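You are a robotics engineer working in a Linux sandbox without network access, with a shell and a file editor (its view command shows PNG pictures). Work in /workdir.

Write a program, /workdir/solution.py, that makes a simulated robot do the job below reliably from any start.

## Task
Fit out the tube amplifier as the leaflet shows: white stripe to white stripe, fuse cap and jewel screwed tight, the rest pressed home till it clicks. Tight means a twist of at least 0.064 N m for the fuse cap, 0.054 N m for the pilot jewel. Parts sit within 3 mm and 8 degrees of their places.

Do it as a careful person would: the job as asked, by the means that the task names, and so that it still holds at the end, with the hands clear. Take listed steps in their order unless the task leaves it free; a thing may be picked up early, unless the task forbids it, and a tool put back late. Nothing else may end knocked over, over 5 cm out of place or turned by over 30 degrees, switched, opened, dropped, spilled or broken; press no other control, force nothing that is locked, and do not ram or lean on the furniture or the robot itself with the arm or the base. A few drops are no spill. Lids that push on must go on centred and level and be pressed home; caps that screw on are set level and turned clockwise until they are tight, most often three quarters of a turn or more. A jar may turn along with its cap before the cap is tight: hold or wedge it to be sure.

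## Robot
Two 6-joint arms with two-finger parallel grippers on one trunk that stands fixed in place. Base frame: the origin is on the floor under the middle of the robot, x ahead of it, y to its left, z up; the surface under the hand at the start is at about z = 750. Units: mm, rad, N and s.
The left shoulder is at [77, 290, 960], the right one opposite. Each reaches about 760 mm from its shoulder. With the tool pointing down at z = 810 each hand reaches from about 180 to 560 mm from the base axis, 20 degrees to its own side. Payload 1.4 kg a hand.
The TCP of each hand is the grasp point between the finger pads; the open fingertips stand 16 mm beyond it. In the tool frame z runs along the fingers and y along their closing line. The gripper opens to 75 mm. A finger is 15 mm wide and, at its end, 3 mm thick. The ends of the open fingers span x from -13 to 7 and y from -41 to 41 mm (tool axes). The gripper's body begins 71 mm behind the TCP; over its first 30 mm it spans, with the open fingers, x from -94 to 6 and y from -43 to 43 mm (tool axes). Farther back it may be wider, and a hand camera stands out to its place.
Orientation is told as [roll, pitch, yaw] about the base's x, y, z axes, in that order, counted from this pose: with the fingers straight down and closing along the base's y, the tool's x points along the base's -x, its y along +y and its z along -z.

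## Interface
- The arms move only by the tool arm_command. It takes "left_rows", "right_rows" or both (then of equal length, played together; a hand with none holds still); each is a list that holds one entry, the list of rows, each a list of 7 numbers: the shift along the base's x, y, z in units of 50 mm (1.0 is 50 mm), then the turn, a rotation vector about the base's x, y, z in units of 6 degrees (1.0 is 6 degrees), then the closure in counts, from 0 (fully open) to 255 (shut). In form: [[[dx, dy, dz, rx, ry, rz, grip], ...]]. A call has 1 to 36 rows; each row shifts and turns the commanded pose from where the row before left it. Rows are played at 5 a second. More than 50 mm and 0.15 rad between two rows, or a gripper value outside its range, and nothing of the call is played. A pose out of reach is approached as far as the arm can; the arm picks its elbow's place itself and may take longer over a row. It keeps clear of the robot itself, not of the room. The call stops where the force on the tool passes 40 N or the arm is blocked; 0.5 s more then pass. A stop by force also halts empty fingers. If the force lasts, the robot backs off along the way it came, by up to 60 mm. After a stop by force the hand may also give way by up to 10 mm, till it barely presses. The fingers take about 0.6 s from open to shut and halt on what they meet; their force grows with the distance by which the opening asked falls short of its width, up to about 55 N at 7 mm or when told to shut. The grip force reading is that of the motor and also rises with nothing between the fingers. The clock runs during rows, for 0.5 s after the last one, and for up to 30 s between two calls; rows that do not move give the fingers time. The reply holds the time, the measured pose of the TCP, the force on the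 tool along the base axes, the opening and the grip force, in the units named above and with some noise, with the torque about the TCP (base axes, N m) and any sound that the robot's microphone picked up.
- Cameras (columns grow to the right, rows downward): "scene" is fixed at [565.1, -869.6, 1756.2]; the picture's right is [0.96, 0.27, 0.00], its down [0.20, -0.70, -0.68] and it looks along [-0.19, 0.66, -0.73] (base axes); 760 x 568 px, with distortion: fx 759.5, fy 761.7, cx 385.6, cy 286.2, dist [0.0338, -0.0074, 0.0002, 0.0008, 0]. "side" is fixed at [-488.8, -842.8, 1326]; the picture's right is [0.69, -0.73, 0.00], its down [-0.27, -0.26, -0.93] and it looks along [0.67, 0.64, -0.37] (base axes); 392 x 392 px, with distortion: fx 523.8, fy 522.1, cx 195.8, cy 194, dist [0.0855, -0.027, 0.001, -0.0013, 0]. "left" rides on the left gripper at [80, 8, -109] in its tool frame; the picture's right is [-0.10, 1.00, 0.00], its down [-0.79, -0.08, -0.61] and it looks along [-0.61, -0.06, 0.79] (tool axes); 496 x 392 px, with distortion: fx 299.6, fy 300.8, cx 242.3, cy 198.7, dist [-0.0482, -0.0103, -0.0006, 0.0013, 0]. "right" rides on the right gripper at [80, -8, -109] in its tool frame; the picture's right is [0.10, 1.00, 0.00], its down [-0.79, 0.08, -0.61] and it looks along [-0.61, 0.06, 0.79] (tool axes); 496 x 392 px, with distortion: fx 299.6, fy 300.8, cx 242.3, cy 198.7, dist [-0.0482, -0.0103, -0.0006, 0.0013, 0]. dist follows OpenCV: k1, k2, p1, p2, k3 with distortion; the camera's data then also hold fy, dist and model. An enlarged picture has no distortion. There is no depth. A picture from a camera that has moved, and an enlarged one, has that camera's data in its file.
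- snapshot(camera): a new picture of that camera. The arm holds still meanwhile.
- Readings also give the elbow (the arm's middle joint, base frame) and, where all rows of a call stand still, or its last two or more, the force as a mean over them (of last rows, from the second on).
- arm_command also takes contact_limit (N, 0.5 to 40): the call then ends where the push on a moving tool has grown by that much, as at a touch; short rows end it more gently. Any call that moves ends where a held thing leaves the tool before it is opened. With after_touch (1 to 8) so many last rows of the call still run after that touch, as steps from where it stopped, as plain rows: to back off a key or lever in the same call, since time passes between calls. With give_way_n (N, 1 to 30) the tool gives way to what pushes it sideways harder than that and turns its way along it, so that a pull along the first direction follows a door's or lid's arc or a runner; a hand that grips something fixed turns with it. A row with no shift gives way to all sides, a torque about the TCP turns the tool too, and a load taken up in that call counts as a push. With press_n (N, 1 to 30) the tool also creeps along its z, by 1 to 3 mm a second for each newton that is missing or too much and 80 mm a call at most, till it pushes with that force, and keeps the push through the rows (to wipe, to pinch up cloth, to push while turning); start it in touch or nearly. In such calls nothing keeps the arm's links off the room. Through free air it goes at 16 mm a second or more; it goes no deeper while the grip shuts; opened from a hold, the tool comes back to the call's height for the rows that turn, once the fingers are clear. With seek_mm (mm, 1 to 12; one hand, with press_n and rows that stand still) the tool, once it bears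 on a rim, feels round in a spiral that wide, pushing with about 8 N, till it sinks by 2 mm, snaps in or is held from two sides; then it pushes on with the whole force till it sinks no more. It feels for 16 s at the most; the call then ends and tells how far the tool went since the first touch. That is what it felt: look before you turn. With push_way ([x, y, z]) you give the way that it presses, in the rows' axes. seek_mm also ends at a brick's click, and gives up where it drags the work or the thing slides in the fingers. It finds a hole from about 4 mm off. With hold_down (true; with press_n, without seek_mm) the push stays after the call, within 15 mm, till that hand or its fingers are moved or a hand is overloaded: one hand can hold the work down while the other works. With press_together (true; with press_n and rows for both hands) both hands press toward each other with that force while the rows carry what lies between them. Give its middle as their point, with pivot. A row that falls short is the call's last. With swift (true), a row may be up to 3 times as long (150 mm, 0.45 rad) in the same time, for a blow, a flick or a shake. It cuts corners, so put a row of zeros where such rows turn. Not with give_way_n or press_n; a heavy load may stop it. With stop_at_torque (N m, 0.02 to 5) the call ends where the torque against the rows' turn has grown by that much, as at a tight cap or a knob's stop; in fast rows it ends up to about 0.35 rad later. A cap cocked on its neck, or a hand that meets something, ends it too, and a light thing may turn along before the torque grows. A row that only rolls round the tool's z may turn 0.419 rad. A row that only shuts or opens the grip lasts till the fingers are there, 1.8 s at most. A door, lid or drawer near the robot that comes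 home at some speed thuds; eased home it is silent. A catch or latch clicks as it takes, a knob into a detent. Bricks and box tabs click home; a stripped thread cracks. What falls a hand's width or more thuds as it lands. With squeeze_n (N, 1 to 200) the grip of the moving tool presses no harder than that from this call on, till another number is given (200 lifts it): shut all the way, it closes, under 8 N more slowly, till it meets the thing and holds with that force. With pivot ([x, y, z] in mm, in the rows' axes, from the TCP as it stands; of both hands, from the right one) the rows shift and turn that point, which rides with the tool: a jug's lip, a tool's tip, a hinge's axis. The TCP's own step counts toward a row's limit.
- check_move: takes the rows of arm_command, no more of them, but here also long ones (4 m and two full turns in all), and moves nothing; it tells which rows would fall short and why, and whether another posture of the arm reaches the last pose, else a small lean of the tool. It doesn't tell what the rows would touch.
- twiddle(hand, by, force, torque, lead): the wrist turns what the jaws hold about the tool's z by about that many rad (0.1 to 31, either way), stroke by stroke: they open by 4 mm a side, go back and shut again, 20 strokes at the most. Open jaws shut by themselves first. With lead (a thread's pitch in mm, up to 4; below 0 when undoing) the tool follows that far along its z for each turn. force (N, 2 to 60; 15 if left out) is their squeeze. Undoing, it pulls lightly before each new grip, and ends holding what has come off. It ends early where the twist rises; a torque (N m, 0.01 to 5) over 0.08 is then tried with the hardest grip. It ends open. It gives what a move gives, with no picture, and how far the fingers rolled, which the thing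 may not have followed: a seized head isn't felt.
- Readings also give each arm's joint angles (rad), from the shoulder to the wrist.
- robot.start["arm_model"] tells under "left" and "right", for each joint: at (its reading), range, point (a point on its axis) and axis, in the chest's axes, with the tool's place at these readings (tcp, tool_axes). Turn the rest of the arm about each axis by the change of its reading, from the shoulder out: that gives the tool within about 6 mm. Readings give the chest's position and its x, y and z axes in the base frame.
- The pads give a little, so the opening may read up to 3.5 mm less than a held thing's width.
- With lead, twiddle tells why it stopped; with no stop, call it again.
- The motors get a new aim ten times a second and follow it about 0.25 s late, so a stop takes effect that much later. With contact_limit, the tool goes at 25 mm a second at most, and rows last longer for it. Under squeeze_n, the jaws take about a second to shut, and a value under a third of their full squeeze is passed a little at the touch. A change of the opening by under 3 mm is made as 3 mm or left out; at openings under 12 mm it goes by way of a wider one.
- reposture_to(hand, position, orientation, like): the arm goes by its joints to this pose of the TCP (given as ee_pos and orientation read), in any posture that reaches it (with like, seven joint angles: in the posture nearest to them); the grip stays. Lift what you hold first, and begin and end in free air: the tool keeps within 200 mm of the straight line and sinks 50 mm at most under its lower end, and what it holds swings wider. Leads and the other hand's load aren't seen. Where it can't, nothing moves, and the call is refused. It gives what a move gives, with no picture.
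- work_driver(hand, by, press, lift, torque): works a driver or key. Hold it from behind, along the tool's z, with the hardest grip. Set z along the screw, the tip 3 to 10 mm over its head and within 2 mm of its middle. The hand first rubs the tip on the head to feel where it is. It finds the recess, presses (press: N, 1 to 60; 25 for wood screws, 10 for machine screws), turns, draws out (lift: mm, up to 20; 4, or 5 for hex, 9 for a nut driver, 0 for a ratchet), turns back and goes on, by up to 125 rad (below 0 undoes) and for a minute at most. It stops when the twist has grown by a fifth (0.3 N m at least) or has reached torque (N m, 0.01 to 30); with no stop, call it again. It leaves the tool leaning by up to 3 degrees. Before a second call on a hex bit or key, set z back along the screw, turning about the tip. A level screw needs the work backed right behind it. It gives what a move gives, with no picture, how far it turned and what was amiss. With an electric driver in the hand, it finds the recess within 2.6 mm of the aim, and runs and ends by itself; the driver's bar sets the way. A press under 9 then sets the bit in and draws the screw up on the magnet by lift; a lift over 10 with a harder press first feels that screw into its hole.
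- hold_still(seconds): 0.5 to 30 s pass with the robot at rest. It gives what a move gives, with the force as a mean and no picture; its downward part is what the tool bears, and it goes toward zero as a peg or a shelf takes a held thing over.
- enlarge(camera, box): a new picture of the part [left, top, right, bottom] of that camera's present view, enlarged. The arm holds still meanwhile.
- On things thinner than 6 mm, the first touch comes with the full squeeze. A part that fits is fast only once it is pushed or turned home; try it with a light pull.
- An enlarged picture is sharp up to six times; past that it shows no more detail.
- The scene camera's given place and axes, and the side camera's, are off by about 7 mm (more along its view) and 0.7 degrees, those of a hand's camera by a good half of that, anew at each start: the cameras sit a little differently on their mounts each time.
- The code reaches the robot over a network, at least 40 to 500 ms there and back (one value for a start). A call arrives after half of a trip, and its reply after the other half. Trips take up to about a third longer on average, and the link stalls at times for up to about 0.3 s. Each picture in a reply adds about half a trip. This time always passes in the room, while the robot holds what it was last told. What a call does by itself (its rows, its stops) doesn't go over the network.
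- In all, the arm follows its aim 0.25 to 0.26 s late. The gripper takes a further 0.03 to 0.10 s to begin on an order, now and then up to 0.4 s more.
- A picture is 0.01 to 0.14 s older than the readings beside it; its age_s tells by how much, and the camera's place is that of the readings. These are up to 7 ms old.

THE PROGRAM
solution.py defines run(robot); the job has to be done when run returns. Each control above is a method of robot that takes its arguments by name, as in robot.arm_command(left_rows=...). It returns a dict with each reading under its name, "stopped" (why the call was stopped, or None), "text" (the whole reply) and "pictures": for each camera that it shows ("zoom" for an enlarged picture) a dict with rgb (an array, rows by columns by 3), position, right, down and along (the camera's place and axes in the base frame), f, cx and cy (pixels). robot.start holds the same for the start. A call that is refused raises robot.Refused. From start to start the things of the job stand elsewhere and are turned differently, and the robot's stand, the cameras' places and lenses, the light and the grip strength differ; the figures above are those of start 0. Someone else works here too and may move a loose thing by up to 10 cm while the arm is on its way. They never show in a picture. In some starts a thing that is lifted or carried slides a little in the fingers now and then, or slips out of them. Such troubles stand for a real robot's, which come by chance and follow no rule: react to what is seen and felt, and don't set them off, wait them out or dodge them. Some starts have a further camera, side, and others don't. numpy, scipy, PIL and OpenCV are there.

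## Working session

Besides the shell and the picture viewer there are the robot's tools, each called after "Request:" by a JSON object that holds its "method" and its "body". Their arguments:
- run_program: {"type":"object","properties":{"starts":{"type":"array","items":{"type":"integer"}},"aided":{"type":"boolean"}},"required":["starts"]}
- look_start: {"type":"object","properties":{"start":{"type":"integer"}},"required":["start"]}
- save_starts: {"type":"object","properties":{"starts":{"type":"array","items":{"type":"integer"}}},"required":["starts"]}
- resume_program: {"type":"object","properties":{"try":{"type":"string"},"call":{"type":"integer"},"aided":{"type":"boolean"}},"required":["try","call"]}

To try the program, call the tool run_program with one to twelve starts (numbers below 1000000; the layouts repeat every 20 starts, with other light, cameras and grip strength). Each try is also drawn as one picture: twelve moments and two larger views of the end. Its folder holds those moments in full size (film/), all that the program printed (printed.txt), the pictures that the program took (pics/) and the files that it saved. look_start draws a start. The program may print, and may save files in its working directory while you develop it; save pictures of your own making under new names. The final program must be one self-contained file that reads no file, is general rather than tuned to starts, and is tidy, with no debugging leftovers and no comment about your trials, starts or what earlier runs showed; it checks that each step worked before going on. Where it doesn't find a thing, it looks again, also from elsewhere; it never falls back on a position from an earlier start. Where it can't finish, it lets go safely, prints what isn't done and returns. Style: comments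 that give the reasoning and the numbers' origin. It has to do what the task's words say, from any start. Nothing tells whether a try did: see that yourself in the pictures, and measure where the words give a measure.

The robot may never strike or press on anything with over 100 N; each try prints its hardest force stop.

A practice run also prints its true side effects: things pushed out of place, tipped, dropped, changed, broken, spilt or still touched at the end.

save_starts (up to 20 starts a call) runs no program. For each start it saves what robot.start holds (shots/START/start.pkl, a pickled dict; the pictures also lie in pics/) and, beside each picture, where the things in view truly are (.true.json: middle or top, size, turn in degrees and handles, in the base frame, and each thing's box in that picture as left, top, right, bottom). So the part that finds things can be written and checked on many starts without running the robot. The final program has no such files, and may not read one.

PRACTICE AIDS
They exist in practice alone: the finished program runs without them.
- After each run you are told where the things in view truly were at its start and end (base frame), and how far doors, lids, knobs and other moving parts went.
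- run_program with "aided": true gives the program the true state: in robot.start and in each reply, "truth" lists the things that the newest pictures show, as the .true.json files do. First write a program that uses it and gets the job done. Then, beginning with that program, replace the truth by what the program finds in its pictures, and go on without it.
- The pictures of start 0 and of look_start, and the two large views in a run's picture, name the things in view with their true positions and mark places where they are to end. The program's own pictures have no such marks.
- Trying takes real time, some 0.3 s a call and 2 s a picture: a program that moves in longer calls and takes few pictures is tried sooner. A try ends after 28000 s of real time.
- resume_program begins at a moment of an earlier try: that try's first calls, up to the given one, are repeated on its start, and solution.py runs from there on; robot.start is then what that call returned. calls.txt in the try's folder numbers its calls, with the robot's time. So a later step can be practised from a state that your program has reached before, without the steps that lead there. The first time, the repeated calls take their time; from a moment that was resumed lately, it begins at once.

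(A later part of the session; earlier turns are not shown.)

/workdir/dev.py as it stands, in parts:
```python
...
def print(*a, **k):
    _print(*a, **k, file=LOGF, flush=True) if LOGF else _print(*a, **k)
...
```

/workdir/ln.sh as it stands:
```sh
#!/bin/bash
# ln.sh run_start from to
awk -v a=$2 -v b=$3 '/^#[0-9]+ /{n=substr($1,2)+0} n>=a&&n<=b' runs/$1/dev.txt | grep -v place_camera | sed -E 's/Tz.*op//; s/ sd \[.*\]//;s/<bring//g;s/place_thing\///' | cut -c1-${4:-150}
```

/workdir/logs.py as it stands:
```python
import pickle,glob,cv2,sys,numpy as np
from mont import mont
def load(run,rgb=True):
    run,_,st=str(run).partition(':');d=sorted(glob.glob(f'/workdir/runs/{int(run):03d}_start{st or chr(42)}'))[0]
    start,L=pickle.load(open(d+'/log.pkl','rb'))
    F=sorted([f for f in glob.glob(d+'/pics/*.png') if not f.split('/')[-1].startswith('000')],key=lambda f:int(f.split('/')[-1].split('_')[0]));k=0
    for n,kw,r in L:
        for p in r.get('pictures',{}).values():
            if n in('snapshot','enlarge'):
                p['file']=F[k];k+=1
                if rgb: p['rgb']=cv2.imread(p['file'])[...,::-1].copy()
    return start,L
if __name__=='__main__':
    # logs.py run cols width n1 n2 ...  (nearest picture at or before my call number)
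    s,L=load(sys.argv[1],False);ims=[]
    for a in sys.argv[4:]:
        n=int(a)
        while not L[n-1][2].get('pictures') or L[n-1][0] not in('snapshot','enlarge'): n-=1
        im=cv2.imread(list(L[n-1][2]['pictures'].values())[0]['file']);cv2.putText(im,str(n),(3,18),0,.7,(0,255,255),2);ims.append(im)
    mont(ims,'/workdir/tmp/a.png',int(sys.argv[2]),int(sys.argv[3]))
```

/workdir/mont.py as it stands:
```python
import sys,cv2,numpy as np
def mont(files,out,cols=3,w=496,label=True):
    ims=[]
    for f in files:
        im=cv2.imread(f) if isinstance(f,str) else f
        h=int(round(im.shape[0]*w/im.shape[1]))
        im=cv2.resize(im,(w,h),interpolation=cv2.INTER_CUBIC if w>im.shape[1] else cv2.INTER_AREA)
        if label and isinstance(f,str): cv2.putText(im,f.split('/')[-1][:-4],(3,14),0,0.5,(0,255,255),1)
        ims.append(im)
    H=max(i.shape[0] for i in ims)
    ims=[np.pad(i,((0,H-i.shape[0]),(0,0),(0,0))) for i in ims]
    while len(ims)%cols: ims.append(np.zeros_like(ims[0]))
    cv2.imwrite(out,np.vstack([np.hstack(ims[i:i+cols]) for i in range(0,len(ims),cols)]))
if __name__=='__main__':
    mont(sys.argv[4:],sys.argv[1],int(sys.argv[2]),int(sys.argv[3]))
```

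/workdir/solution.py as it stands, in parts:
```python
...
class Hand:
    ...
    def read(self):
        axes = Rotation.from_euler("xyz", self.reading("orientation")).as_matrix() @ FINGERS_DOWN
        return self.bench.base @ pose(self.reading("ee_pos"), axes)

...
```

Request:
{"method": "run_program", "body": {"starts": [75,77,78,79,80,81,82,83,84,85,86,87]}}

```text
start 75: the program ran to its end; ended at 1241 s after 1030 calls; force stops 0; side effects: none; picture: runs/025_start75/film.png
truly, at the start (base frame, mm): mains fuse middle [388.0, 195.0, 776.0], turned -90.0 degrees; fuse cap middle [328.0, 195.0, 770.0], turned -90.0 degrees; pilot jewel middle [328.0, 257.0, 770.0], turned -90.0 degrees; amplifier knob middle [328.0, -235.0, 768.0], turned -90.0 degrees; amplifier knob middle [328.0, -297.0, 768.0], turned -90.0 degrees; amplifier knob middle [328.0, -359.0, 768.0], turned -90.0 degrees; preamp tube middle [392.0, -235.0, 788.0], turned -90.0 degrees; preamp tube middle [392.0, -297.0, 788.0], turned -90.0 degrees; preamp tube middle [392.0, -359.0, 788.0], turned -90.0 degrees; tube shield middle [456.0, -235.0, 791.0], turned -90.0 degrees; tube shield middle [456.0, -297.0, 791.0], turned -90.0 degrees; tube shield middle [456.0, -359.0, 791.0], turned -90.0 degrees; rectifier tube middle [454.0, 195.0, 810.0], turned -90.0 degrees; power tube middle [454.0, 257.0, 806.0], turned -90.0 degrees; power tube middle [454.0, 319.0, 806.0], turned -90.0 degrees; filter can middle [388.0, 319.0, 800.0], turned -90.0 degrees
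truly, at the end (base frame, mm): fuse cap middle [344.0, 60.0, 831.0], turned -109.0 degrees; pilot jewel middle [336.0, 6.0, 815.0], turned -90.0 degrees; amplifier knob middle [338.0, -154.0, 816.0], turned -90.0 degrees; amplifier knob middle [338.0, -102.0, 816.0], turned -90.0 degrees; amplifier knob middle [338.0, -50.0, 816.0], turned -89.0 degrees; preamp tube middle [384.0, 10.0, 836.0], turned -90.0 degrees; preamp tube middle [384.0, -50.0, 836.0], turned -90.0 degrees; preamp tube middle [384.0, -110.0, 836.0], turned -90.0 degrees; tube shield middle [384.0, 10.0, 837.0], turned -90.0 degrees; tube shield middle [384.0, -50.0, 837.0], turned -90.0 degrees; tube shield middle [384.0, -110.0, 837.0], turned -90.0 degrees; rectifier tube middle [436.0, 42.0, 855.0], turned -92.0 degrees; power tube middle [436.0, -20.0, 851.0], turned -91.0 degrees; power tube middle [436.0, -82.0, 851.0], turned -91.0 degrees; filter can middle [366.0, 110.0, 845.0], turned -90.0 degrees; paper roll middle [575.0, 155.0, 778.0], turned 180.0 degrees

start 77: the program ran to its end; ended at 1230 s after 1018 calls; force stops 0; side effects: none; picture: runs/025_start77/film.png
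truly, at the start (base frame, mm): mains fuse middle [388.0, 195.0, 776.0], turned -90.0 degrees; fuse cap middle [328.0, 195.0, 770.0], turned -90.0 degrees; pilot jewel middle [328.0, 257.0, 770.0], turned -90.0 degrees; amplifier knob middle [328.0, -235.0, 768.0], turned -90.0 degrees; amplifier knob middle [328.0, -297.0, 768.0], turned -90.0 degrees; amplifier knob middle [328.0, -359.0, 768.0], turned -90.0 degrees; preamp tube middle [392.0, -235.0, 788.0], turned -90.0 degrees; preamp tube middle [392.0, -297.0, 788.0], turned -90.0 degrees; preamp tube middle [392.0, -359.0, 788.0], turned -90.0 degrees; tube shield middle [456.0, -235.0, 791.0], turned -90.0 degrees; tube shield middle [456.0, -297.0, 791.0], turned -90.0 degrees; tube shield middle [456.0, -359.0, 791.0], turned -90.0 degrees; rectifier tube middle [454.0, 195.0, 810.0], turned -90.0 degrees; power tube middle [454.0, 257.0, 806.0], turned -90.0 degrees; power tube middle [454.0, 319.0, 806.0], turned -90.0 degrees; filter can middle [388.0, 319.0, 800.0], turned -90.0 degrees
truly, at the end (base frame, mm): fuse cap middle [344.0, 60.0, 831.0], turned -90.0 degrees; pilot jewel middle [336.0, 6.0, 815.0], turned -90.0 degrees; amplifier knob middle [338.0, -154.0, 816.0], turned -90.0 degrees; amplifier knob middle [338.0, -102.0, 816.0], turned -90.0 degrees; amplifier knob middle [338.0, -50.0, 816.0], turned -91.0 degrees; preamp tube middle [384.0, 10.0, 836.0], turned -90.0 degrees; preamp tube middle [384.0, -50.0, 836.0], turned -90.0 degrees; preamp tube middle [384.0, -110.0, 836.0], turned -90.0 degrees; tube shield middle [384.0, 10.0, 837.0], turned -90.0 degrees; tube shield middle [384.0, -50.0, 837.0], turned -90.0 degrees; tube shield middle [384.0, -110.0, 837.0], turned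 -90.0 degrees; rectifier tube middle [436.0, 42.0, 855.0], turned -90.0 degrees; power tube middle [436.0, -82.0, 851.0], turned -90.0 degrees; power tube middle [436.0, -20.0, 851.0], turned -91.0 degrees; filter can middle [366.0, 110.0, 845.0], turned -90.0 degrees; paper roll middle [575.0, 155.0, 778.0], turned 180.0 degrees

start 78: the program ran to its end; ended at 1309 s after 1028 calls; force stops 0; side effects: none; picture: runs/025_start78/film.png
truly, at the start (base frame, mm): mains fuse middle [388.0, 195.0, 776.0], turned -90.0 degrees; fuse cap middle [328.0, 195.0, 770.0], turned -90.0 degrees; pilot jewel middle [328.0, 257.0, 770.0], turned -90.0 degrees; amplifier knob middle [328.0, -235.0, 768.0], turned -90.0 degrees; amplifier knob middle [328.0, -297.0, 768.0], turned -90.0 degrees; amplifier knob middle [328.0, -359.0, 768.0], turned -90.0 degrees; preamp tube middle [392.0, -235.0, 788.0], turned -90.0 degrees; preamp tube middle [392.0, -297.0, 788.0], turned -90.0 degrees; preamp tube middle [392.0, -359.0, 788.0], turned -90.0 degrees; tube shield middle [456.0, -235.0, 791.0], turned -90.0 degrees; tube shield middle [456.0, -297.0, 791.0], turned -90.0 degrees; tube shield middle [456.0, -359.0, 791.0], turned -90.0 degrees; rectifier tube middle [454.0, 195.0, 810.0], turned -90.0 degrees; power tube middle [454.0, 257.0, 806.0], turned -90.0 degrees; power tube middle [454.0, 319.0, 806.0], turned -90.0 degrees; filter can middle [388.0, 319.0, 800.0], turned -90.0 degrees
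truly, at the end (base frame, mm): fuse cap middle [344.0, 60.0, 831.0], turned -90.0 degrees; pilot jewel middle [336.0, 6.0, 815.0], turned -90.0 degrees; amplifier knob middle [338.0, -154.0, 816.0], turned -90.0 degrees; amplifier knob middle [338.0, -102.0, 816.0], turned -90.0 degrees; amplifier knob middle [338.0, -50.0, 816.0], turned -91.0 degrees; preamp tube middle [384.0, 10.0, 836.0], turned -90.0 degrees; preamp tube middle [384.0, -50.0, 836.0], turned -90.0 degrees; preamp tube middle [384.0, -110.0, 836.0], turned -90.0 degrees; tube shield middle [384.0, 10.0, 837.0], turned -90.0 degrees; tube shield middle [384.0, -50.0, 837.0], turned -90.0 degrees; tube shield middle [384.0, -110.0, 837.0], turned -91.0 degrees; rectifier tube middle [436.0, 42.0, 855.0], turned -90.0 degrees; power tube middle [436.0, -20.0, 851.0], turned -91.0 degrees; power tube middle [436.0, -82.0, 851.0], turned -91.0 degrees; filter can middle [366.0, 110.0, 845.0], turned -90.0 degrees; paper roll middle [575.0, 155.0, 778.0], turned 180.0 degrees

start 79: the program ran to its end; ended at 1454 s after 1081 calls; force stops 1, the hardest at 41 N; side effects: none; picture: runs/025_start79/film.png
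truly, at the start (base frame, mm): mains fuse middle [388.0, 195.0, 776.0], turned -90.0 degrees; fuse cap middle [328.0, 195.0, 770.0], turned -90.0 degrees; pilot jewel middle [328.0, 257.0, 770.0], turned -90.0 degrees; amplifier knob middle [328.0, -235.0, 768.0], turned -90.0 degrees; amplifier knob middle [328.0, -297.0, 768.0], turned -90.0 degrees; amplifier knob middle [328.0, -359.0, 768.0], turned -90.0 degrees; preamp tube middle [392.0, -235.0, 788.0], turned -90.0 degrees; preamp tube middle [392.0, -297.0, 788.0], turned -90.0 degrees; preamp tube middle [392.0, -359.0, 788.0], turned -90.0 degrees; tube shield middle [456.0, -235.0, 791.0], turned -90.0 degrees; tube shield middle [456.0, -297.0, 791.0], turned -90.0 degrees; tube shield middle [456.0, -359.0, 791.0], turned -90.0 degrees; rectifier tube middle [454.0, 195.0, 810.0], turned -90.0 degrees; power tube middle [454.0, 257.0, 806.0], turned -90.0 degrees; power tube middle [454.0, 319.0, 806.0], turned -90.0 degrees; filter can middle [388.0, 319.0, 800.0], turned -90.0 degrees
truly, at the end (base frame, mm): fuse cap middle [344.0, 60.0, 831.0], turned -91.0 degrees; pilot jewel middle [336.0, 6.0, 815.0], turned -90.0 degrees; amplifier knob middle [338.0, -102.0, 816.0], turned -89.0 degrees; amplifier knob middle [338.0, -154.0, 816.0], turned -90.0 degrees; amplifier knob middle [338.0, -50.0, 816.0], turned -90.0 degrees; preamp tube middle [384.0, 10.0, 836.0], turned -90.0 degrees; preamp tube middle [384.0, -50.0, 836.0], turned -90.0 degrees; preamp tube middle [384.0, -110.0, 836.0], turned -91.0 degrees; tube shield middle [384.0, 10.0, 837.0], turned -90.0 degrees; tube shield middle [384.0, -50.0, 837.0], turned -90.0 degrees; tube shield middle [384.0, -110.0, 837.0], turned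 -91.0 degrees; rectifier tube middle [436.0, 42.0, 855.0], turned -91.0 degrees; power tube middle [436.0, -20.0, 851.0], turned -91.0 degrees; power tube middle [436.0, -82.0, 851.0], turned -90.0 degrees; filter can middle [366.0, 110.0, 845.0], turned -90.0 degrees; paper roll middle [575.0, 155.0, 778.0], turned 180.0 degrees
TROUBLE the right arm was stopped on its way (stopped in row 3 (right hand): the force on the tool passed its limit at 41 N (the readings are from after the stop); the commanded pose is now the measured one) 358

start 80: the program ran to its end; ended at 1177 s after 1035 calls; force stops 0; side effects: none; picture: runs/025_start80/film.png
truly, at the start (base frame, mm): mains fuse middle [388.0, 195.0, 776.0], turned -90.0 degrees; fuse cap middle [328.0, 195.0, 770.0], turned -90.0 degrees; pilot jewel middle [328.0, 257.0, 770.0], turned -90.0 degrees; amplifier knob middle [328.0, -235.0, 768.0], turned -90.0 degrees; amplifier knob middle [328.0, -297.0, 768.0], turned -90.0 degrees; amplifier knob middle [328.0, -359.0, 768.0], turned -90.0 degrees; preamp tube middle [392.0, -235.0, 788.0], turned -90.0 degrees; preamp tube middle [392.0, -297.0, 788.0], turned -90.0 degrees; preamp tube middle [392.0, -359.0, 788.0], turned -90.0 degrees; tube shield middle [456.0, -235.0, 791.0], turned -90.0 degrees; tube shield middle [456.0, -297.0, 791.0], turned -90.0 degrees; tube shield middle [456.0, -359.0, 791.0], turned -90.0 degrees; rectifier tube middle [454.0, 195.0, 810.0], turned -90.0 degrees; power tube middle [454.0, 257.0, 806.0], turned -90.0 degrees; power tube middle [454.0, 319.0, 806.0], turned -90.0 degrees; filter can middle [388.0, 319.0, 800.0], turned -90.0 degrees
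truly, at the end (base frame, mm): fuse cap middle [344.0, 60.0, 831.0], turned -114.0 degrees; pilot jewel middle [336.0, 6.0, 815.0], turned -90.0 degrees; amplifier knob middle [338.0, -154.0, 816.0], turned -89.0 degrees; amplifier knob middle [338.0, -102.0, 816.0], turned -90.0 degrees; amplifier knob middle [338.0, -50.0, 816.0], turned -90.0 degrees; preamp tube middle [384.0, 10.0, 836.0], turned -90.0 degrees; preamp tube middle [384.0, -50.0, 836.0], turned -90.0 degrees; preamp tube middle [384.0, -110.0, 836.0], turned -90.0 degrees; tube shield middle [384.0, 10.0, 837.0], turned -90.0 degrees; tube shield middle [384.0, -50.0, 837.0], turned -90.0 degrees; tube shield middle [384.0, -110.0, 837.0], turned -90.0 degrees; rectifier tube middle [436.0, 42.0, 855.0], turned -90.0 degrees; power tube middle [436.0, -20.0, 851.0], turned -90.0 degrees; power tube middle [436.0, -82.0, 851.0], turned -91.0 degrees; filter can middle [366.0, 110.0, 845.0], turned -91.0 degrees; paper roll middle [575.0, 155.0, 778.0], turned 180.0 degrees

start 81: the program ran to its end; ended at 1199 s after 1030 calls; force stops 0; side effects: none; picture: runs/025_start81/film.png
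truly, at the start (base frame, mm): mains fuse middle [388.0, 195.0, 776.0], turned -90.0 degrees; fuse cap middle [328.0, 195.0, 770.0], turned -90.0 degrees; pilot jewel middle [328.0, 257.0, 770.0], turned -90.0 degrees; amplifier knob middle [328.0, -235.0, 768.0], turned -90.0 degrees; amplifier knob middle [328.0, -297.0, 768.0], turned -90.0 degrees; amplifier knob middle [328.0, -359.0, 768.0], turned -90.0 degrees; preamp tube middle [392.0, -235.0, 788.0], turned -90.0 degrees; preamp tube middle [392.0, -297.0, 788.0], turned -90.0 degrees; preamp tube middle [392.0, -359.0, 788.0], turned -90.0 degrees; tube shield middle [456.0, -235.0, 791.0], turned -90.0 degrees; tube shield middle [456.0, -297.0, 791.0], turned -90.0 degrees; tube shield middle [456.0, -359.0, 791.0], turned -90.0 degrees; rectifier tube middle [454.0, 195.0, 810.0], turned -90.0 degrees; power tube middle [454.0, 257.0, 806.0], turned -90.0 degrees; power tube middle [454.0, 319.0, 806.0], turned -90.0 degrees; filter can middle [388.0, 319.0, 800.0], turned -90.0 degrees
truly, at the end (base frame, mm): fuse cap middle [344.0, 60.0, 831.0], turned -106.0 degrees; pilot jewel middle [336.0, 6.0, 815.0], turned -90.0 degrees; amplifier knob middle [338.0, -154.0, 816.0], turned -89.0 degrees; amplifier knob middle [338.0, -102.0, 816.0], turned -90.0 degrees; amplifier knob middle [338.0, -50.0, 816.0], turned -90.0 degrees; preamp tube middle [384.0, 10.0, 836.0], turned -90.0 degrees; preamp tube middle [384.0, -50.0, 836.0], turned -90.0 degrees; preamp tube middle [384.0, -110.0, 836.0], turned -90.0 degrees; tube shield middle [384.0, 10.0, 837.0], turned -90.0 degrees; tube shield middle [384.0, -50.0, 837.0], turned -90.0 degrees; tube shield middle [384.0, -110.0, 837.0], turned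 -90.0 degrees; rectifier tube middle [436.0, 42.0, 855.0], turned -91.0 degrees; power tube middle [436.0, -20.0, 851.0], turned -91.0 degrees; power tube middle [436.0, -82.0, 851.0], turned -94.0 degrees; filter can middle [366.0, 110.0, 845.0], turned -90.0 degrees; paper roll middle [575.0, 155.0, 778.0], turned 180.0 degrees

start 82: the program ran to its end; ended at 1153 s after 1045 calls; force stops 0; side effects: none; picture: runs/025_start82/film.png
truly, at the start (base frame, mm): mains fuse middle [388.0, 195.0, 776.0], turned -90.0 degrees; fuse cap middle [328.0, 195.0, 770.0], turned -90.0 degrees; pilot jewel middle [328.0, 257.0, 770.0], turned -90.0 degrees; amplifier knob middle [328.0, -235.0, 768.0], turned -90.0 degrees; amplifier knob middle [328.0, -297.0, 768.0], turned -90.0 degrees; amplifier knob middle [328.0, -359.0, 768.0], turned -90.0 degrees; preamp tube middle [392.0, -235.0, 788.0], turned -90.0 degrees; preamp tube middle [392.0, -297.0, 788.0], turned -90.0 degrees; preamp tube middle [392.0, -359.0, 788.0], turned -90.0 degrees; tube shield middle [456.0, -235.0, 791.0], turned -90.0 degrees; tube shield middle [456.0, -297.0, 791.0], turned -90.0 degrees; tube shield middle [456.0, -359.0, 791.0], turned -90.0 degrees; rectifier tube middle [454.0, 195.0, 810.0], turned -90.0 degrees; power tube middle [454.0, 257.0, 806.0], turned -90.0 degrees; power tube middle [454.0, 319.0, 806.0], turned -90.0 degrees; filter can middle [388.0, 319.0, 800.0], turned -90.0 degrees
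truly, at the end (base frame, mm): fuse cap middle [344.0, 60.0, 831.0], turned -91.0 degrees; pilot jewel middle [336.0, 6.0, 815.0], turned -90.0 degrees; amplifier knob middle [338.0, -154.0, 816.0], turned -90.0 degrees; amplifier knob middle [338.0, -102.0, 816.0], turned -91.0 degrees; amplifier knob middle [338.0, -50.0, 816.0], turned -90.0 degrees; preamp tube middle [384.0, 10.0, 836.0], turned -91.0 degrees; preamp tube middle [384.0, -50.0, 836.0], turned -90.0 degrees; preamp tube middle [384.0, -110.0, 836.0], turned -90.0 degrees; tube shield middle [384.0, 10.0, 837.0], turned -90.0 degrees; tube shield middle [384.0, -50.0, 837.0], turned -90.0 degrees; tube shield middle [384.0, -110.0, 837.0], turned -90.0 degrees; rectifier tube middle [436.0, 42.0, 855.0], turned -91.0 degrees; power tube middle [436.0, -20.0, 851.0], turned -90.0 degrees; power tube middle [436.0, -82.0, 851.0], turned -91.0 degrees; filter can middle [366.0, 110.0, 845.0], turned -90.0 degrees; paper roll middle [575.0, 155.0, 778.0], turned 180.0 degrees

start 83: the program ran to its end; ended at 1447 s after 1080 calls; force stops 0; side effects: none; picture: runs/025_start83/film.png
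truly, at the start (base frame, mm): mains fuse middle [388.0, 195.0, 776.0], turned -90.0 degrees; fuse cap middle [328.0, 195.0, 770.0], turned -90.0 degrees; pilot jewel middle [328.0, 257.0, 770.0], turned -90.0 degrees; amplifier knob middle [328.0, -235.0, 768.0], turned -90.0 degrees; amplifier knob middle [328.0, -297.0, 768.0], turned -90.0 degrees; amplifier knob middle [328.0, -359.0, 768.0], turned -90.0 degrees; preamp tube middle [392.0, -235.0, 788.0], turned -90.0 degrees; preamp tube middle [392.0, -297.0, 788.0], turned -90.0 degrees; preamp tube middle [392.0, -359.0, 788.0], turned -90.0 degrees; tube shield middle [456.0, -235.0, 791.0], turned -90.0 degrees; tube shield middle [456.0, -297.0, 791.0], turned -90.0 degrees; tube shield middle [456.0, -359.0, 791.0], turned -90.0 degrees; rectifier tube middle [454.0, 195.0, 810.0], turned -90.0 degrees; power tube middle [454.0, 257.0, 806.0], turned -90.0 degrees; power tube middle [454.0, 319.0, 806.0], turned -90.0 degrees; filter can middle [388.0, 319.0, 800.0], turned -90.0 degrees
truly, at the end (base frame, mm): fuse cap middle [344.0, 60.0, 831.0], turned -90.0 degrees; pilot jewel middle [336.0, 6.0, 815.0], turned -91.0 degrees; amplifier knob middle [338.0, -154.0, 816.0], turned -90.0 degrees; amplifier knob middle [338.0, -102.0, 816.0], turned -90.0 degrees; amplifier knob middle [338.0, -50.0, 816.0], turned -90.0 degrees; preamp tube middle [384.0, 10.0, 836.0], turned -90.0 degrees; preamp tube middle [384.0, -50.0, 836.0], turned -90.0 degrees; preamp tube middle [384.0, -110.0, 836.0], turned -90.0 degrees; tube shield middle [384.0, 10.0, 837.0], turned -89.0 degrees; tube shield middle [384.0, -50.0, 837.0], turned -90.0 degrees; tube shield middle [384.0, -110.0, 837.0], turned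 -91.0 degrees; rectifier tube middle [436.0, 42.0, 855.0], turned -90.0 degrees; power tube middle [436.0, -20.0, 851.0], turned -91.0 degrees; power tube middle [436.0, -82.0, 851.0], turned -90.0 degrees; filter can middle [366.0, 110.0, 845.0], turned -90.0 degrees; paper roll middle [575.0, 155.0, 778.0], turned 180.0 degrees

start 84: the program ran to its end; ended at 1341 s after 1019 calls; force stops 0; side effects: none; picture: runs/025_start84/film.png
truly, at the start (base frame, mm): mains fuse middle [388.0, 195.0, 776.0], turned -90.0 degrees; fuse cap middle [328.0, 195.0, 770.0], turned -90.0 degrees; pilot jewel middle [328.0, 257.0, 770.0], turned -90.0 degrees; amplifier knob middle [328.0, -235.0, 768.0], turned -90.0 degrees; amplifier knob middle [328.0, -297.0, 768.0], turned -90.0 degrees; amplifier knob middle [328.0, -359.0, 768.0], turned -90.0 degrees; preamp tube middle [392.0, -235.0, 788.0], turned -90.0 degrees; preamp tube middle [392.0, -297.0, 788.0], turned -90.0 degrees; preamp tube middle [392.0, -359.0, 788.0], turned -90.0 degrees; tube shield middle [456.0, -235.0, 791.0], turned -90.0 degrees; tube shield middle [456.0, -297.0, 791.0], turned -90.0 degrees; tube shield middle [456.0, -359.0, 791.0], turned -90.0 degrees; rectifier tube middle [454.0, 195.0, 810.0], turned -90.0 degrees; power tube middle [454.0, 257.0, 806.0], turned -90.0 degrees; power tube middle [454.0, 319.0, 806.0], turned -90.0 degrees; filter can middle [388.0, 319.0, 800.0], turned -90.0 degrees
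truly, at the end (base frame, mm): fuse cap middle [344.0, 60.0, 831.0], turned -90.0 degrees; pilot jewel middle [336.0, 6.0, 815.0], turned -90.0 degrees; amplifier knob middle [338.0, -154.0, 816.0], turned -89.0 degrees; amplifier knob middle [338.0, -102.0, 816.0], turned -91.0 degrees; amplifier knob middle [338.0, -50.0, 816.0], turned -90.0 degrees; preamp tube middle [384.0, 10.0, 836.0], turned -90.0 degrees; preamp tube middle [384.0, -50.0, 836.0], turned -90.0 degrees; preamp tube middle [384.0, -110.0, 836.0], turned -90.0 degrees; tube shield middle [384.0, 10.0, 837.0], turned -91.0 degrees; tube shield middle [384.0, -50.0, 837.0], turned -90.0 degrees; tube shield middle [384.0, -110.0, 837.0], turned -91.0 degrees; rectifier tube middle [436.0, 42.0, 855.0], turned -90.0 degrees; power tube middle [436.0, -20.0, 851.0], turned -91.0 degrees; power tube middle [436.0, -82.0, 851.0], turned -91.0 degrees; filter can middle [366.0, 110.0, 845.0], turned -90.0 degrees; paper roll middle [575.0, 155.0, 778.0], turned 180.0 degrees

start 85: the program ran to its end; ended at 1412 s after 1236 calls; force stops 0; side effects: ta filter on the floor; picture: runs/025_start85/film.png
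truly, at the start (base frame, mm): mains fuse middle [388.0, 195.0, 776.0], turned -90.0 degrees; fuse cap middle [328.0, 195.0, 770.0], turned -90.0 degrees; pilot jewel middle [328.0, 257.0, 770.0], turned -90.0 degrees; amplifier knob middle [328.0, -235.0, 768.0], turned -90.0 degrees; amplifier knob middle [328.0, -297.0, 768.0], turned -90.0 degrees; amplifier knob middle [328.0, -359.0, 768.0], turned -90.0 degrees; preamp tube middle [392.0, -235.0, 788.0], turned -90.0 degrees; preamp tube middle [392.0, -297.0, 788.0], turned -90.0 degrees; preamp tube middle [392.0, -359.0, 788.0], turned -90.0 degrees; tube shield middle [456.0, -235.0, 791.0], turned -90.0 degrees; tube shield middle [456.0, -297.0, 791.0], turned -90.0 degrees; tube shield middle [456.0, -359.0, 791.0], turned -90.0 degrees; rectifier tube middle [454.0, 195.0, 810.0], turned -90.0 degrees; power tube middle [454.0, 257.0, 806.0], turned -90.0 degrees; power tube middle [454.0, 319.0, 806.0], turned -90.0 degrees; filter can middle [388.0, 319.0, 800.0], turned -90.0 degrees
truly, at the end (base frame, mm): fuse cap middle [344.0, 60.0, 831.0], turned -90.0 degrees; pilot jewel middle [336.0, 6.0, 815.0], turned -90.0 degrees; amplifier knob middle [338.0, -154.0, 816.0], turned -91.0 degrees; amplifier knob middle [338.0, -102.0, 816.0], turned -91.0 degrees; amplifier knob middle [338.0, -50.0, 816.0], turned -90.0 degrees; preamp tube middle [384.0, 10.0, 836.0], turned -90.0 degrees; preamp tube middle [384.0, -50.0, 836.0], turned -90.0 degrees; preamp tube middle [384.0, -110.0, 836.0], turned -90.0 degrees; tube shield middle [384.0, 10.0, 837.0], turned -90.0 degrees; tube shield middle [384.0, -50.0, 837.0], turned -90.0 degrees; tube shield middle [384.0, -110.0, 837.0], turned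 -90.0 degrees; rectifier tube middle [454.0, 195.0, 810.0], turned -90.0 degrees; power tube middle [436.0, -20.0, 851.0], turned -91.0 degrees; power tube middle [436.0, -82.0, 851.0], turned -92.0 degrees; filter can middle [227.0, 296.0, 18.0], turned 62.0 degrees; amplifier chassis middle [392.0, -20.0, 811.0], turned -90.0 degrees
TROUBLE the knob is not where it stood 415
TROUBLE the left arm was stopped on its way (stopped in row 3 (left hand): the held thing left the tool; the commanded pose is now the measured one) 984
TROUBLE no filter can is in sight and within reach 1035
TROUBLE no filter can is in sight and within reach 1085
TROUBLE no filter can is in sight and within reach 1135
TROUBLE no filter can is in sight and within reach 1185
TROUBLE no filter can is in sight and within reach 1235

start 86: the program ran to its end; ended at 1208 s after 1049 calls; force stops 0; side effects: none; picture: runs/025_start86/film.png
truly, at the start (base frame, mm): mains fuse middle [388.0, 195.0, 776.0], turned -90.0 degrees; fuse cap middle [328.0, 195.0, 770.0], turned -90.0 degrees; pilot jewel middle [328.0, 257.0, 770.0], turned -90.0 degrees; amplifier knob middle [328.0, -235.0, 768.0], turned -90.0 degrees; amplifier knob middle [328.0, -297.0, 768.0], turned -90.0 degrees; amplifier knob middle [328.0, -359.0, 768.0], turned -90.0 degrees; preamp tube middle [392.0, -235.0, 788.0], turned -90.0 degrees; preamp tube middle [392.0, -297.0, 788.0], turned -90.0 degrees; preamp tube middle [392.0, -359.0, 788.0], turned -90.0 degrees; tube shield middle [456.0, -235.0, 791.0], turned -90.0 degrees; tube shield middle [456.0, -297.0, 791.0], turned -90.0 degrees; tube shield middle [456.0, -359.0, 791.0], turned -90.0 degrees; rectifier tube middle [454.0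, 195.0, 810.0], turned -90.0 degrees; power tube middle [454.0, 257.0, 806.0], turned -90.0 degrees; power tube middle [454.0, 319.0, 806.0], turned -90.0 degrees; filter can middle [388.0, 319.0, 800.0], turned -90.0 degrees
truly, at the end (base frame, mm): fuse cap middle [344.0, 60.0, 831.0], turned -90.0 degrees; pilot jewel middle [336.0, 6.0, 815.0], turned -90.0 degrees; amplifier knob middle [338.0, -154.0, 816.0], turned -90.0 degrees; amplifier knob middle [338.0, -102.0, 816.0], turned -90.0 degrees; amplifier knob middle [338.0, -50.0, 816.0], turned -90.0 degrees; preamp tube middle [384.0, 10.0, 836.0], turned -90.0 degrees; preamp tube middle [384.0, -50.0, 836.0], turned -90.0 degrees; preamp tube middle [384.0, -110.0, 836.0], turned -90.0 degrees; tube shield middle [384.0, 10.0, 837.0], turned -91.0 degrees; tube shield middle [384.0, -50.0, 837.0], turned -90.0 degrees; tube shield middle [384.0, -110.0, 837.0], turned -91.0 degrees; rectifier tube middle [436.0, 42.0, 855.0], turned -91.0 degrees; power tube middle [436.0, -20.0, 851.0], turned -91.0 degrees; power tube middle [436.0, -82.0, 851.0], turned -92.0 degrees; filter can middle [366.0, 110.0, 845.0], turned -90.0 degrees; paper roll middle [575.0, 155.0, 778.0], turned 180.0 degrees
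TROUBLE the knob is not where it stood 395

start 87: the program ran to its end; ended at 1448 s after 1033 calls; force stops 0; side effects: none; picture: runs/025_start87/film.png
truly, at the start (base frame, mm): mains fuse middle [388.0, 195.0, 776.0], turned -90.0 degrees; fuse cap middle [328.0, 195.0, 770.0], turned -90.0 degrees; pilot jewel middle [328.0, 257.0, 770.0], turned -90.0 degrees; amplifier knob middle [328.0, -235.0, 768.0], turned -90.0 degrees; amplifier knob middle [328.0, -297.0, 768.0], turned -90.0 degrees; amplifier knob middle [328.0, -359.0, 768.0], turned -90.0 degrees; preamp tube middle [392.0, -235.0, 788.0], turned -90.0 degrees; preamp tube middle [392.0, -297.0, 788.0], turned -90.0 degrees; preamp tube middle [392.0, -359.0, 788.0], turned -90.0 degrees; tube shield middle [456.0, -235.0, 791.0], turned -90.0 degrees; tube shield middle [456.0, -297.0, 791.0], turned -90.0 degrees; tube shield middle [456.0, -359.0, 791.0], turned -90.0 degrees; rectifier tube middle [454.0, 195.0, 810.0], turned -90.0 degrees; power tube middle [454.0, 257.0, 806.0], turned -90.0 degrees; power tube middle [454.0, 319.0, 806.0], turned -90.0 degrees; filter can middle [388.0, 319.0, 800.0], turned -90.0 degrees
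truly, at the end (base frame, mm): fuse cap middle [344.0, 60.0, 831.0], turned -90.0 degrees; pilot jewel middle [336.0, 6.0, 815.0], turned -90.0 degrees; amplifier knob middle [338.0, -154.0, 816.0], turned -90.0 degrees; amplifier knob middle [338.0, -102.0, 816.0], turned -91.0 degrees; amplifier knob middle [338.0, -50.0, 816.0], turned -90.0 degrees; preamp tube middle [384.0, 10.0, 836.0], turned -90.0 degrees; preamp tube middle [384.0, -50.0, 836.0], turned -90.0 degrees; preamp tube middle [384.0, -110.0, 836.0], turned -91.0 degrees; tube shield middle [384.0, 10.0, 837.0], turned -90.0 degrees; tube shield middle [384.0, -50.0, 837.0], turned -90.0 degrees; tube shield middle [384.0, -110.0, 837.0], turned -90.0 degrees; rectifier tube middle [436.0, 42.0, 855.0], turned -91.0 degrees; power tube middle [436.0, -82.0, 851.0], turned -89.0 degrees; power tube middle [436.0, -20.0, 851.0], turned -91.0 degrees; filter can middle [366.0, 110.0, 845.0], turned -90.0 degrees; paper roll middle [575.0, 155.0, 778.0], turned 180.0 degrees
```

```bash
cd /workdir; python3 summ.py 25 | cut -c1-60 >/dev/null; ./ln.sh 025_start85 968 990 | cut -c1-200; echo; ./ln.sh 025_start79 345 362 | cut -c1-220; grep -n "=====" runs/025_start79/dev.txt | head -6
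```

```text
#969 go<take t1096 grip [-0.0 0.2 43.6] [-0.1 0.0 -0.1] lag [-0 -0 1] F [2 -1 -0]  49.7  
   fit ov333 #972 see_standing step [ 0.04 -0.02  0.03 -0.02 -0.04  0.  ] share 0.84 n 369 0.2s
   mark 0.0
#973 go<take t1098 grip [0.4 0.4 38.0] [-0.1 -0.4 -0.1] lag [-1 -1 -1] F [-1 -1 1]  49.7  
#974 go<take t1099 grip [-0.5 0.1 35.5] [-0.1 0.0 -0.1] lag [-0 -1 -1] F [-0 0 1]  49.7  
#975 go<take t1100 grip [0.5 0.2 0.4] [-0.1 -0.1 -0.1] lag [-1 -1 -1] F [0 -0 1]  49.7  
   fit ov335 #978 see_standing step [ 0.03  0.   -0.05  0.02  0.02  0.  ] share 0.87 n 366 0.4s
   mark 0.0
#979 set_opening<shut<take t1104 grip [0.2 -0.2 -0.2] [-0.1 0.1 -0.1] lag [-0 -0 -1] F [-0 0 1]  34.0  
   fit ov337 #982 see_standing step [ 0.01 -0.03  0.02 -0.05 -0.01 -0.  ] share 0.91 n 263 0.2s
   mark 0.5
#983 take t1106 part [18.5 207.9 -25.2] [-0.1 0.5 0.5] lag [3 0 5] F [0 1 -2]  34.1  
#984 go<travel t1109 part [19.9 208.3 0.8] [-0.2 0.8 0.9] lag [0 0 0] F [0 0 -1] ped in row 3 (left hand): the held thing left the tool; the commanded
TROUBLE the left arm was stopped on its way (stopped in row 3 (left hand): the held thing left the tool; the commanded pose is now the measured one)
#985 set_opening<let_go t1110 tool [-7.6 338.7 112.8] [-0.2 -19.3 0.4] lag [0 -0 -0] F [-0 0 0]  45.1  
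#986 let_go t1112 tool [-8.5 338.7 153.0] [-0.3 -18.8 0.4] lag [1 -0 5] F [1 -1 -1]  45.1 thud, thud 
Looking again, as the left arm was stopped on its way (stopped in row 3 (left hand): the held thing left the tool; the commanded pose is now the measu
#987 set_opening<look_from<survey t1113 tool [-8.5 338.7 153.7] [-0.3 -18.8 0.4] lag [1 -0 4] F [-0 -0 -0]  75.0  
#988 travel<send<look_from t1114 tool [-65.8 275.3 197.2] [-0.0 -3.2 -0.1] lag [1 -0 1] F [-0 1 -1]  75.0  

#346 set_opening<hover<take t552 grip [10.4 245.1 71.5] [-0.2 5.2 -0.6] lag [0 -0 4] F [1 1 -0]  36.0  
#347 go<travel<hover t554 grip [10.1 244.5 77.6] [-0.3 5.2 -0.6] lag [1 0 5] F [0 0 -1]  36.0  
#348 travel<hover<take t556 grip [0.7 0.6 32.8] [0.2 -0.4 -0.1] lag [-1 -1 -1] F [0 1 0]  36.0  
   fit ov115 #351 see_standing step [ 0.01 -0.01  0.03 -0.02 -0.07 -0.28] share 0.73 n 188 0.1s
   mark 1.0
#352 go<take t560 grip [-0.3 -0.2 25.0] [-0.2 0.2 0.3] lag [-0 -0 -0] F [0 -0 1]  36.0  
   fit ov117 #355 see_standing step [ 0.02 -0.01  0.02 -0.01 -0.07  0.01] share 0.79 n 188 0.1s
   mark 0.5
#356 go<take t563 grip [-0.4 0.5 19.1] [0.2 0.1 0.1] lag [0 -1 1] F [2 -0 0]  36.0  
#357 go<take t565 grip [0.5 0.8 14.1] [0.4 -0.1 0.2] lag [-0 -2 -14] F [-6 -2 22]  35.8  
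#358 go<take t566 grip [0.9 1.1 15.1] [0.8 0.2 0.3] lag [0 0 0] F [-1 0 5] ); the commanded pose is now the measured one
TROUBLE the right arm was stopped on its way (stopped in row 3 (right hand): the force on the tool passed its limit at 41 N (the readings are from aft
#359 set_opening<let_go t567 grip [1.7 1.1 15.2] [0.8 0.1 0.3] lag [-1 0 -0] F [-2 0 4]  31.9  
#360 let_go t569 grip [-1.6 0.2 36.9] [0.9 0.6 0.2] lag [3 1 7] F [-0 0 -1]  31.9  
Looking again, as the right arm was stopped on its way (stopped in row 3 (right hand): the force on the tool passed its limit at 41 N (the readings ar
#361 travel<send<use t570 grip [-0.6 1.3 173.1] [-0.1 17.4 0.1] lag [2 0 4] F [-1 -0 -2]  31.9  
#362 set_opening<look_from<survey t572 tool [-63.2 275.4 195.1] [0.1 -3.2 1.1] lag [-2 -0 3] F [-0 1 -1]  74.6  
51:===== fuse left [ -3.91 214.98] 30 0 swing 0 spare 14 t 45.0
91:===== fuse cap left [-63.82 214.97] 0 60 swing 0 spare 14 t 137.8
196:===== jewel left [-63.8  277.09] 0 -45 swing 0 spare 14 t 340.6
275:===== knob right [ -64.14 -338.71] 15 0 swing 0 spare 14 t 90.8
323:===== knob right [ -64.09 -276.65] 20 0 swing 0 spare 14 t 547.2
362:===== knob right [ -63.38 -245.19] 15 75 swing 0 spare 14 t 601.9
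```

```bash
cd /workdir && cat st6.py; python3 st6.py 23 2>&1 | tail -8; python3 st6.py 25 | tail -8; python3 - <<'EOF'
import pickle,glob,numpy as np
for run,ns in (('025_start85',(979,983,984,985)),):
    st,L=pickle.load(open(f'runs/{run}/log.pkl','rb'))
    for n in ns:
        name,kw,r=L[n-1]; print(n,r['time_s'],np.round(kw['left_rows'][0],2).tolist(), r['left_opening'], r['left_gripper_force'], r['left_ee_pos'], r.get('heard'))
for f in sorted(glob.glob('runs/0[12]*/log.pkl')):
    st,L=pickle.load(open(f,'rb'))
    for i,(n,kw,r) in enumerate(L):
        if 'left the tool' in r['text']: print(f,i+1,r['time_s'],r['stopped'][:40],r['left_ee_pos'],L[i-1][2]['left_ee_pos'],L[i-1][2]['time_s'])
EOF
```

```text
import re,glob,sys,numpy as np
V=lambda s:np.array([float(x) for x in s.split()])
for d in sorted(sum([glob.glob(f'runs/{int(a):03d}_start*') for a in sys.argv[1:]],[])):
    for p in open(d+'/dev.txt').read().split('=====')[1:]:
        name=re.match(r' (.*?) (left|right)',p)[1]
        F=re.findall(r'#(\d+) place_thing/see_held step \[(.*?)\].*share (\S+)',p)
        for a,b in zip(F[::2],F[1::2]):
            far=float(b[2])>float(a[2])+0.18; c=b if far else a; v=V(c[1])
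            if far or np.linalg.norm(v[:3])>1.5 or np.abs(v[3:]).max()>1.5 or float(c[2])<0.45: print(d[5:],name,c[0],'FAR' if far else 'near',v.round(1),a[2],b[2],'' if far else V(b[1]).round(1))
023_start67 power tube 850 near [-1.  -0.   0.5  0.8  1.5  0. ] 0.72 0.79 [-1.4 -0.   0.5  0.7  2.1 -0. ]
023_start70 knob 309 near [ 0.   0.  -0.3 -0.   1.7  0. ] 0.70 0.68 [-0.1  0.  -0.4  0.1  2.   0. ]
023_start74 preamp tube 515 FAR [-0.2  1.1  1.9  0.3 -2.1  0. ] 0.55 0.74 
025_start78 shield 781 FAR [ 1.6  0.4 -1.1  0.7 -2.6  0. ] 0.66 0.95 
025_start78 rectifier 1001 FAR [  0.8  -0.3 -10.3   1.    1.    0. ] 0.44 0.84 
025_start83 filter can 998 FAR [-0.5 -0.4 -8.  -0.2  1.9 -0. ] 0.43 0.85 
025_start87 power tube 859 near [-0.9  0.2  0.5  0.6  1.7 -0. ] 0.77 0.86 [-1.2  0.1  0.6  0.4  2.2 -0. ]
979 1103.5 [[0.0, 0.0, 0.0, 0.0, 0.0, 0.0, 255.0], [0.0, 0.0, 0.0, 0.0, 0.0, 0.0, 255.0]] 34.0 41.9 [387.9, 319.5, 827.8] None
983 1106.4 [[0.0, 0.0, 0.17, 0.0, 0.0, 0.0, 255.0], [0.0, 0.0, 0.17, 0.0, 0.0, 0.0, 255.0], [0.0, 0.0, 0.17, 0.0, 0.0, 0.0, 255.0], [0.0, 0.0, 0.0, 0.0, 0.0, 0.0, 255.0]] 34.1 42.1 [384.5, 318.6, 847.6] None
984 1108.7 [[0.0, 0.0, 0.25, 0.0, -0.0, 0.0, 255.0], [0.0, 0.0, 0.25, 0.0, -0.0, 0.0, 255.0], [0.0, 0.0, 0.0, 0.0, 0.0, 0.0, 255.0]] 0.0 40.1 [386.5, 319.2, 873.5] None
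985 1110.1 [[0.0, 0.0, 0.0, 0.0, 0.0, 0.0, 101.0], [0.0, 0.0, 0.0, 0.0, 0.0, 0.0, 101.0]] 45.1 0.1 [386.5, 319.3, 873.6] None
runs/015_start46/log.pkl 142 268.9 stopped in row 4 (left hand): the held t [361.4, 216.1, 859.6] [391.1, 193.0, 784.8] 267.3
runs/018_start62/log.pkl 888 1057.9 stopped in row 5 (left hand): the held t [371.3, 199.3, 918.9] [383.5, 319.7, 848.7] 1055.6
runs/025_start85/log.pkl 984 1108.7 stopped in row 3 (left hand): the held t [386.5, 319.2, 873.5] [384.5, 318.6, 847.6] 1106.4
```

```bash
cd /workdir && python3 logs.py 25:85 3 496 981 990 993 | tail -1; ls runs/025_start85/film | head -20
```

```text
00_0s.png
01_37s.png
02_108s.png
03_151s.png
04_229s.png
05_324s.png
06_504s.png
07_689s.png
08_848s.png
09_991s.png
10_1219s.png
11_1412s.png
```

```bash
cd /workdir && for r in 025_start75 025_start80 025_start81 025_start77 025_start78 025_start82 025_start84 025_start86; do echo == $r; awk '/^=====/{p=($3=="cap")} p' runs/$r/dev.txt | grep -E "^#" | awk '/push<fasten/{print prev; n=2} n>0{print; n--} {prev=$0}' | cut -c1-130; done
```

```text
== 025_start75
#150 feel<enter<bring t174 part [-0.4 0.2 18.6] [0.5 0.8 -0.3] lag [3 1 -1] F [-3 2 0] Tz 0.01 op 23.0  
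#151 push<fasten<fasten t176 part [-0.5 0.4 18.0] [0.3 0.4 -0.4] lag [-3 7 -11] F [1 0 5] Tz 0.00 op 23.0  
#152 roll<screw<fasten t184 part [0.1 -0.3 19.7] [-0.3 -0.8 -164.4] lag [1 2 -3] F [-0 -1 2] Tz 0.04 op 23.0  
== 025_start80
#184 feel<enter<bring t204 part [-0.8 -0.8 19.0] [0.6 0.5 0.1] lag [0 -5 -1] F [-2 2 2] Tz 0.02 op 23.2  
#185 push<fasten<fasten t205 part [0.0 0.5 18.1] [0.4 -0.3 0.2] lag [-5 5 -11] F [2 -1 5] Tz 0.03 op 23.2  
#186 roll<screw<fasten t214 part [-1.0 -2.4 20.1] [-0.4 -1.4 -164.8] lag [1 2 -2] F [2 -1 1] Tz 0.06 op 23.2  
== 025_start81
#152 enter<bring<bring t171 part [0.4 0.1 20.0] [0.1 -0.1 -0.1] lag [-1 -1 -3] F [-2 -0 2] Tz 0.04 op 23.0  
#153 push<fasten<fasten t172 part [0.6 0.7 18.1] [0.4 -0.1 -0.1] lag [-5 5 -12] F [1 1 5] Tz 0.01 op 23.0  
#154 roll<screw<fasten t181 part [-0.5 -1.4 19.1] [0.1 -0.3 -164.6] lag [1 1 -3] F [1 -1 2] Tz 0.02 op 23.0  
== 025_start77
#153 feel<enter<bring t182 part [-1.6 -1.5 19.9] [0.2 0.2 0.4] lag [-1 -1 -2] F [-2 1 0] Tz -0.02 op 23.0  
#154 push<fasten<fasten t183 part [0.2 0.9 17.8] [0.4 0.1 0.0] lag [-2 5 -10] F [-2 -0 2] Tz 0.01 op 23.0  
#155 roll<screw<fasten t192 part [-0.5 -1.2 18.3] [0.0 -0.4 -164.1] lag [1 1 -3] F [2 -2 3] Tz 0.08 op 23.0  
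== 025_start78
#161 feel<enter<bring t204 part [0.2 1.5 19.8] [-0.3 -0.1 -0.3] lag [1 6 -3] F [-2 -1 1] Tz -0.01 op 23.1  
#162 push<fasten<fasten t205 part [-1.3 -0.7 17.9] [-0.1 0.0 -0.2] lag [-3 8 -11] F [-2 1 6] Tz -0.02 op 23.1  
#163 roll<screw<fasten t213 part [-0.7 -1.3 19.2] [-0.3 0.3 -164.5] lag [1 3 -4] F [3 -5 2] Tz 0.08 op 23.1  
== 025_start82
#181 feel<enter<bring t191 part [0.3 1.4 19.2] [0.3 0.3 -0.3] lag [1 2 -2] F [-2 -0 -2] Tz 0.02 op 23.0  
#182 push<fasten<fasten t192 part [-0.6 0.3 18.0] [0.4 0.4 -0.2] lag [-5 6 -11] F [2 -1 6] Tz 0.00 op 23.0  
#183 roll<screw<fasten t201 part [0.1 -1.5 19.6] [0.7 -0.7 -164.3] lag [0 1 -3] F [0 1 3] Tz 0.04 op 23.1  
== 025_start84
#156 feel<enter<bring t201 part [0.5 1.0 18.6] [0.3 0.3 -0.1] lag [-0 4 -1] F [-2 1 -1] Tz 0.01 op 23.1  
#157 push<fasten<fasten t203 part [-0.5 0.1 17.8] [0.3 0.3 -0.1] lag [-6 7 -11] F [0 -0 4] Tz -0.06 op 23.1  
#158 roll<screw<fasten t211 part [0.3 -1.5 19.1] [0.1 -0.5 -164.1] lag [-2 2 -3] F [1 -3 4] Tz 0.01 op 23.1  
== 025_start86
#156 feel<enter<bring t174 part [-0.6 -0.2 19.4] [-0.3 -0.2 0.5] lag [-4 7 -3] F [3 -2 1] Tz -0.02 op 23.1  
#157 push<fasten<fasten t175 part [-0.2 0.0 18.7] [-0.3 -0.2 0.3] lag [-2 7 -12] F [-2 0 5] Tz 0.05 op 23.1  
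#158 roll<screw<fasten t182 part [0.3 -1.0 20.1] [0.0 -1.4 -164.5] lag [1 3 -3] F [2 -1 3] Tz 0.00 op 23.0  
```

```bash
cd /workdir && for r in 025_start75 025_start80 025_start81 025_start77 025_start78 025_start82 025_start84 025_start86 025_start87 025_start83 025_start79; do echo -n "$r "; awk '/^=====/{p=($3=="cap")} p&&/roll<screw/' runs/$r/dev.txt | sed -E 's/.*\] \[\S+ \S+ (\S+)\] lag.*Tz (\S+) op \S+ *(stopped in row [0-9]+)?.*/\1(\2 \3)/; s/stopped in row /r/' | tr '\n' ' '; echo; done
```

```text
025_start75 -164.4(0.04 ) -179.3(0.08 ) -179.6(0.04 ) -179.3(0.04 ) -179.8(0.04 ) -178.9(0.04 ) -46.1(-0.06 r8) -7.2(-0.05 r3) -44.3(0.28 ) 
025_start80 -164.8(0.06 ) -164.7(0.06 ) -164.5(0.08 ) -164.4(0.04 ) -164.5(0.04 ) -164.2(0.06 ) -122.1(-0.04 r17) -7.3(-0.06 r3) -43.9(0.32 ) 
025_start81 -164.6(0.02 ) -165.0(0.04 ) -164.3(0.05 ) -164.3(0.04 ) -164.2(0.00 ) -164.4(0.08 ) -115.9(-0.09 r16) -3.3(-0.06 r3) -40.0(0.32 ) 
025_start77 -164.1(0.08 ) -179.8(0.03 ) -179.4(0.04 ) -179.1(0.09 ) -179.3(0.01 ) -179.6(0.05 ) -23.8(-0.08 r4) -1.3(-0.11 r2) -38.4(0.24 ) 
025_start78 -164.5(0.08 ) -179.4(0.02 ) -179.7(0.04 ) -179.2(0.05 ) -179.2(0.03 ) -179.3(0.02 ) -21.4(-0.15 r4) -4.8(-0.08 r3) -41.9(0.35 ) 
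025_start82 -164.3(0.04 ) -164.1(0.06 ) -164.8(0.02 ) -164.4(0.02 ) -163.8(0.04 ) -164.3(0.03 ) -99.5(-0.15 r14) -3.1(-0.08 r2) -40.0(0.15 ) 
025_start84 -164.1(0.01 ) -179.6(0.04 ) -179.7(0.02 ) -179.7(0.08 ) -179.5(0.02 ) -179.4(0.07 ) -22.8(-0.08 r4) -1.1(-0.11 r2) -37.9(0.28 ) 
025_start86 -164.5(0.00 ) -164.1(0.03 ) -164.3(0.04 ) -164.1(0.05 ) -164.0(0.04 ) -163.7(0.03 ) -101.3(-0.09 r14) -2.5(-0.16 r2) -39.2(0.31 ) 
025_start87 -165.0(0.03 ) -179.7(0.08 ) 179.9(0.05 ) -179.6(0.05 ) -179.3(0.06 ) -179.3(0.02 ) -18.2(-0.18 r3) -7.4(-0.12 r3) -43.6(0.37 ) 
025_start83 -164.4(0.04 ) -179.2(-0.03 ) -179.6(0.04 ) 180.0(0.02 ) -179.4(0.03 ) -179.8(0.05 ) -24.5(-0.05 r4) -1.5(-0.11 r2) -38.6(0.25 ) 
025_start79 -164.7(0.08 ) -179.6(0.02 ) -179.8(0.06 ) -179.2(0.03 ) -179.8(0.02 ) -179.7(0.03 ) -19.5(-0.11 r4) -5.6(-0.09 r3) -42.4(0.45 ) 
```

```bash
cd /workdir && cat > mkres.py <<'EOF'
import pickle,sys,re
run,first,variant=sys.argv[1],int(sys.argv[2]),sys.argv[3]
st,L=pickle.load(open(f'runs/{run}/log.pkl','rb'))
txt=open(f'runs/{run}/dev.txt').read(); p=[x for x in txt.split('=====') if x.startswith(' fuse cap')][-1]
last=int(re.findall(r'^#(\d+) let_go',p,re.M)[-1])
calls=[kw for n,kw,r in L[first:last] if n=='arm_command']
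Z=[0,0,0,0,0,0,255]; N=[-1.3/50,1.5/50,-2.6/50]
pre={'A':[], 'B':[[Z]*8],
 'C':[[[2*x for x in N]+[0,0,0,255]]*3+[Z],[[-2*x for x in N]+[0,0,0,255]]*3+[Z]],
 'D':[[[0,0,0,0,0,a,255] for a in (.7,-.7,-.7,.7,.7,-.7,-.7,.7,.7,-.7,0)]]}[variant]
calls=[{'left_rows':[r]} for r in pre]+calls
open('solution.py','w').write(f'CALLS={calls!r}\ndef run(robot):\n    for k,c in enumerate(CALLS):\n        r=robot.arm_command(**c)\n        if k<{len(pre)+1} or r["stopped"]: print(k,r["left_ee_pos"],r["left_orientation"],r["left_force"],r["left_wrist_torque"],r.get("heard"),(r["stopped"] or "")[:20])\n')
print(len(calls))
EOF
python3 mkres.py 025_start80 185 A
```

```text
34
```

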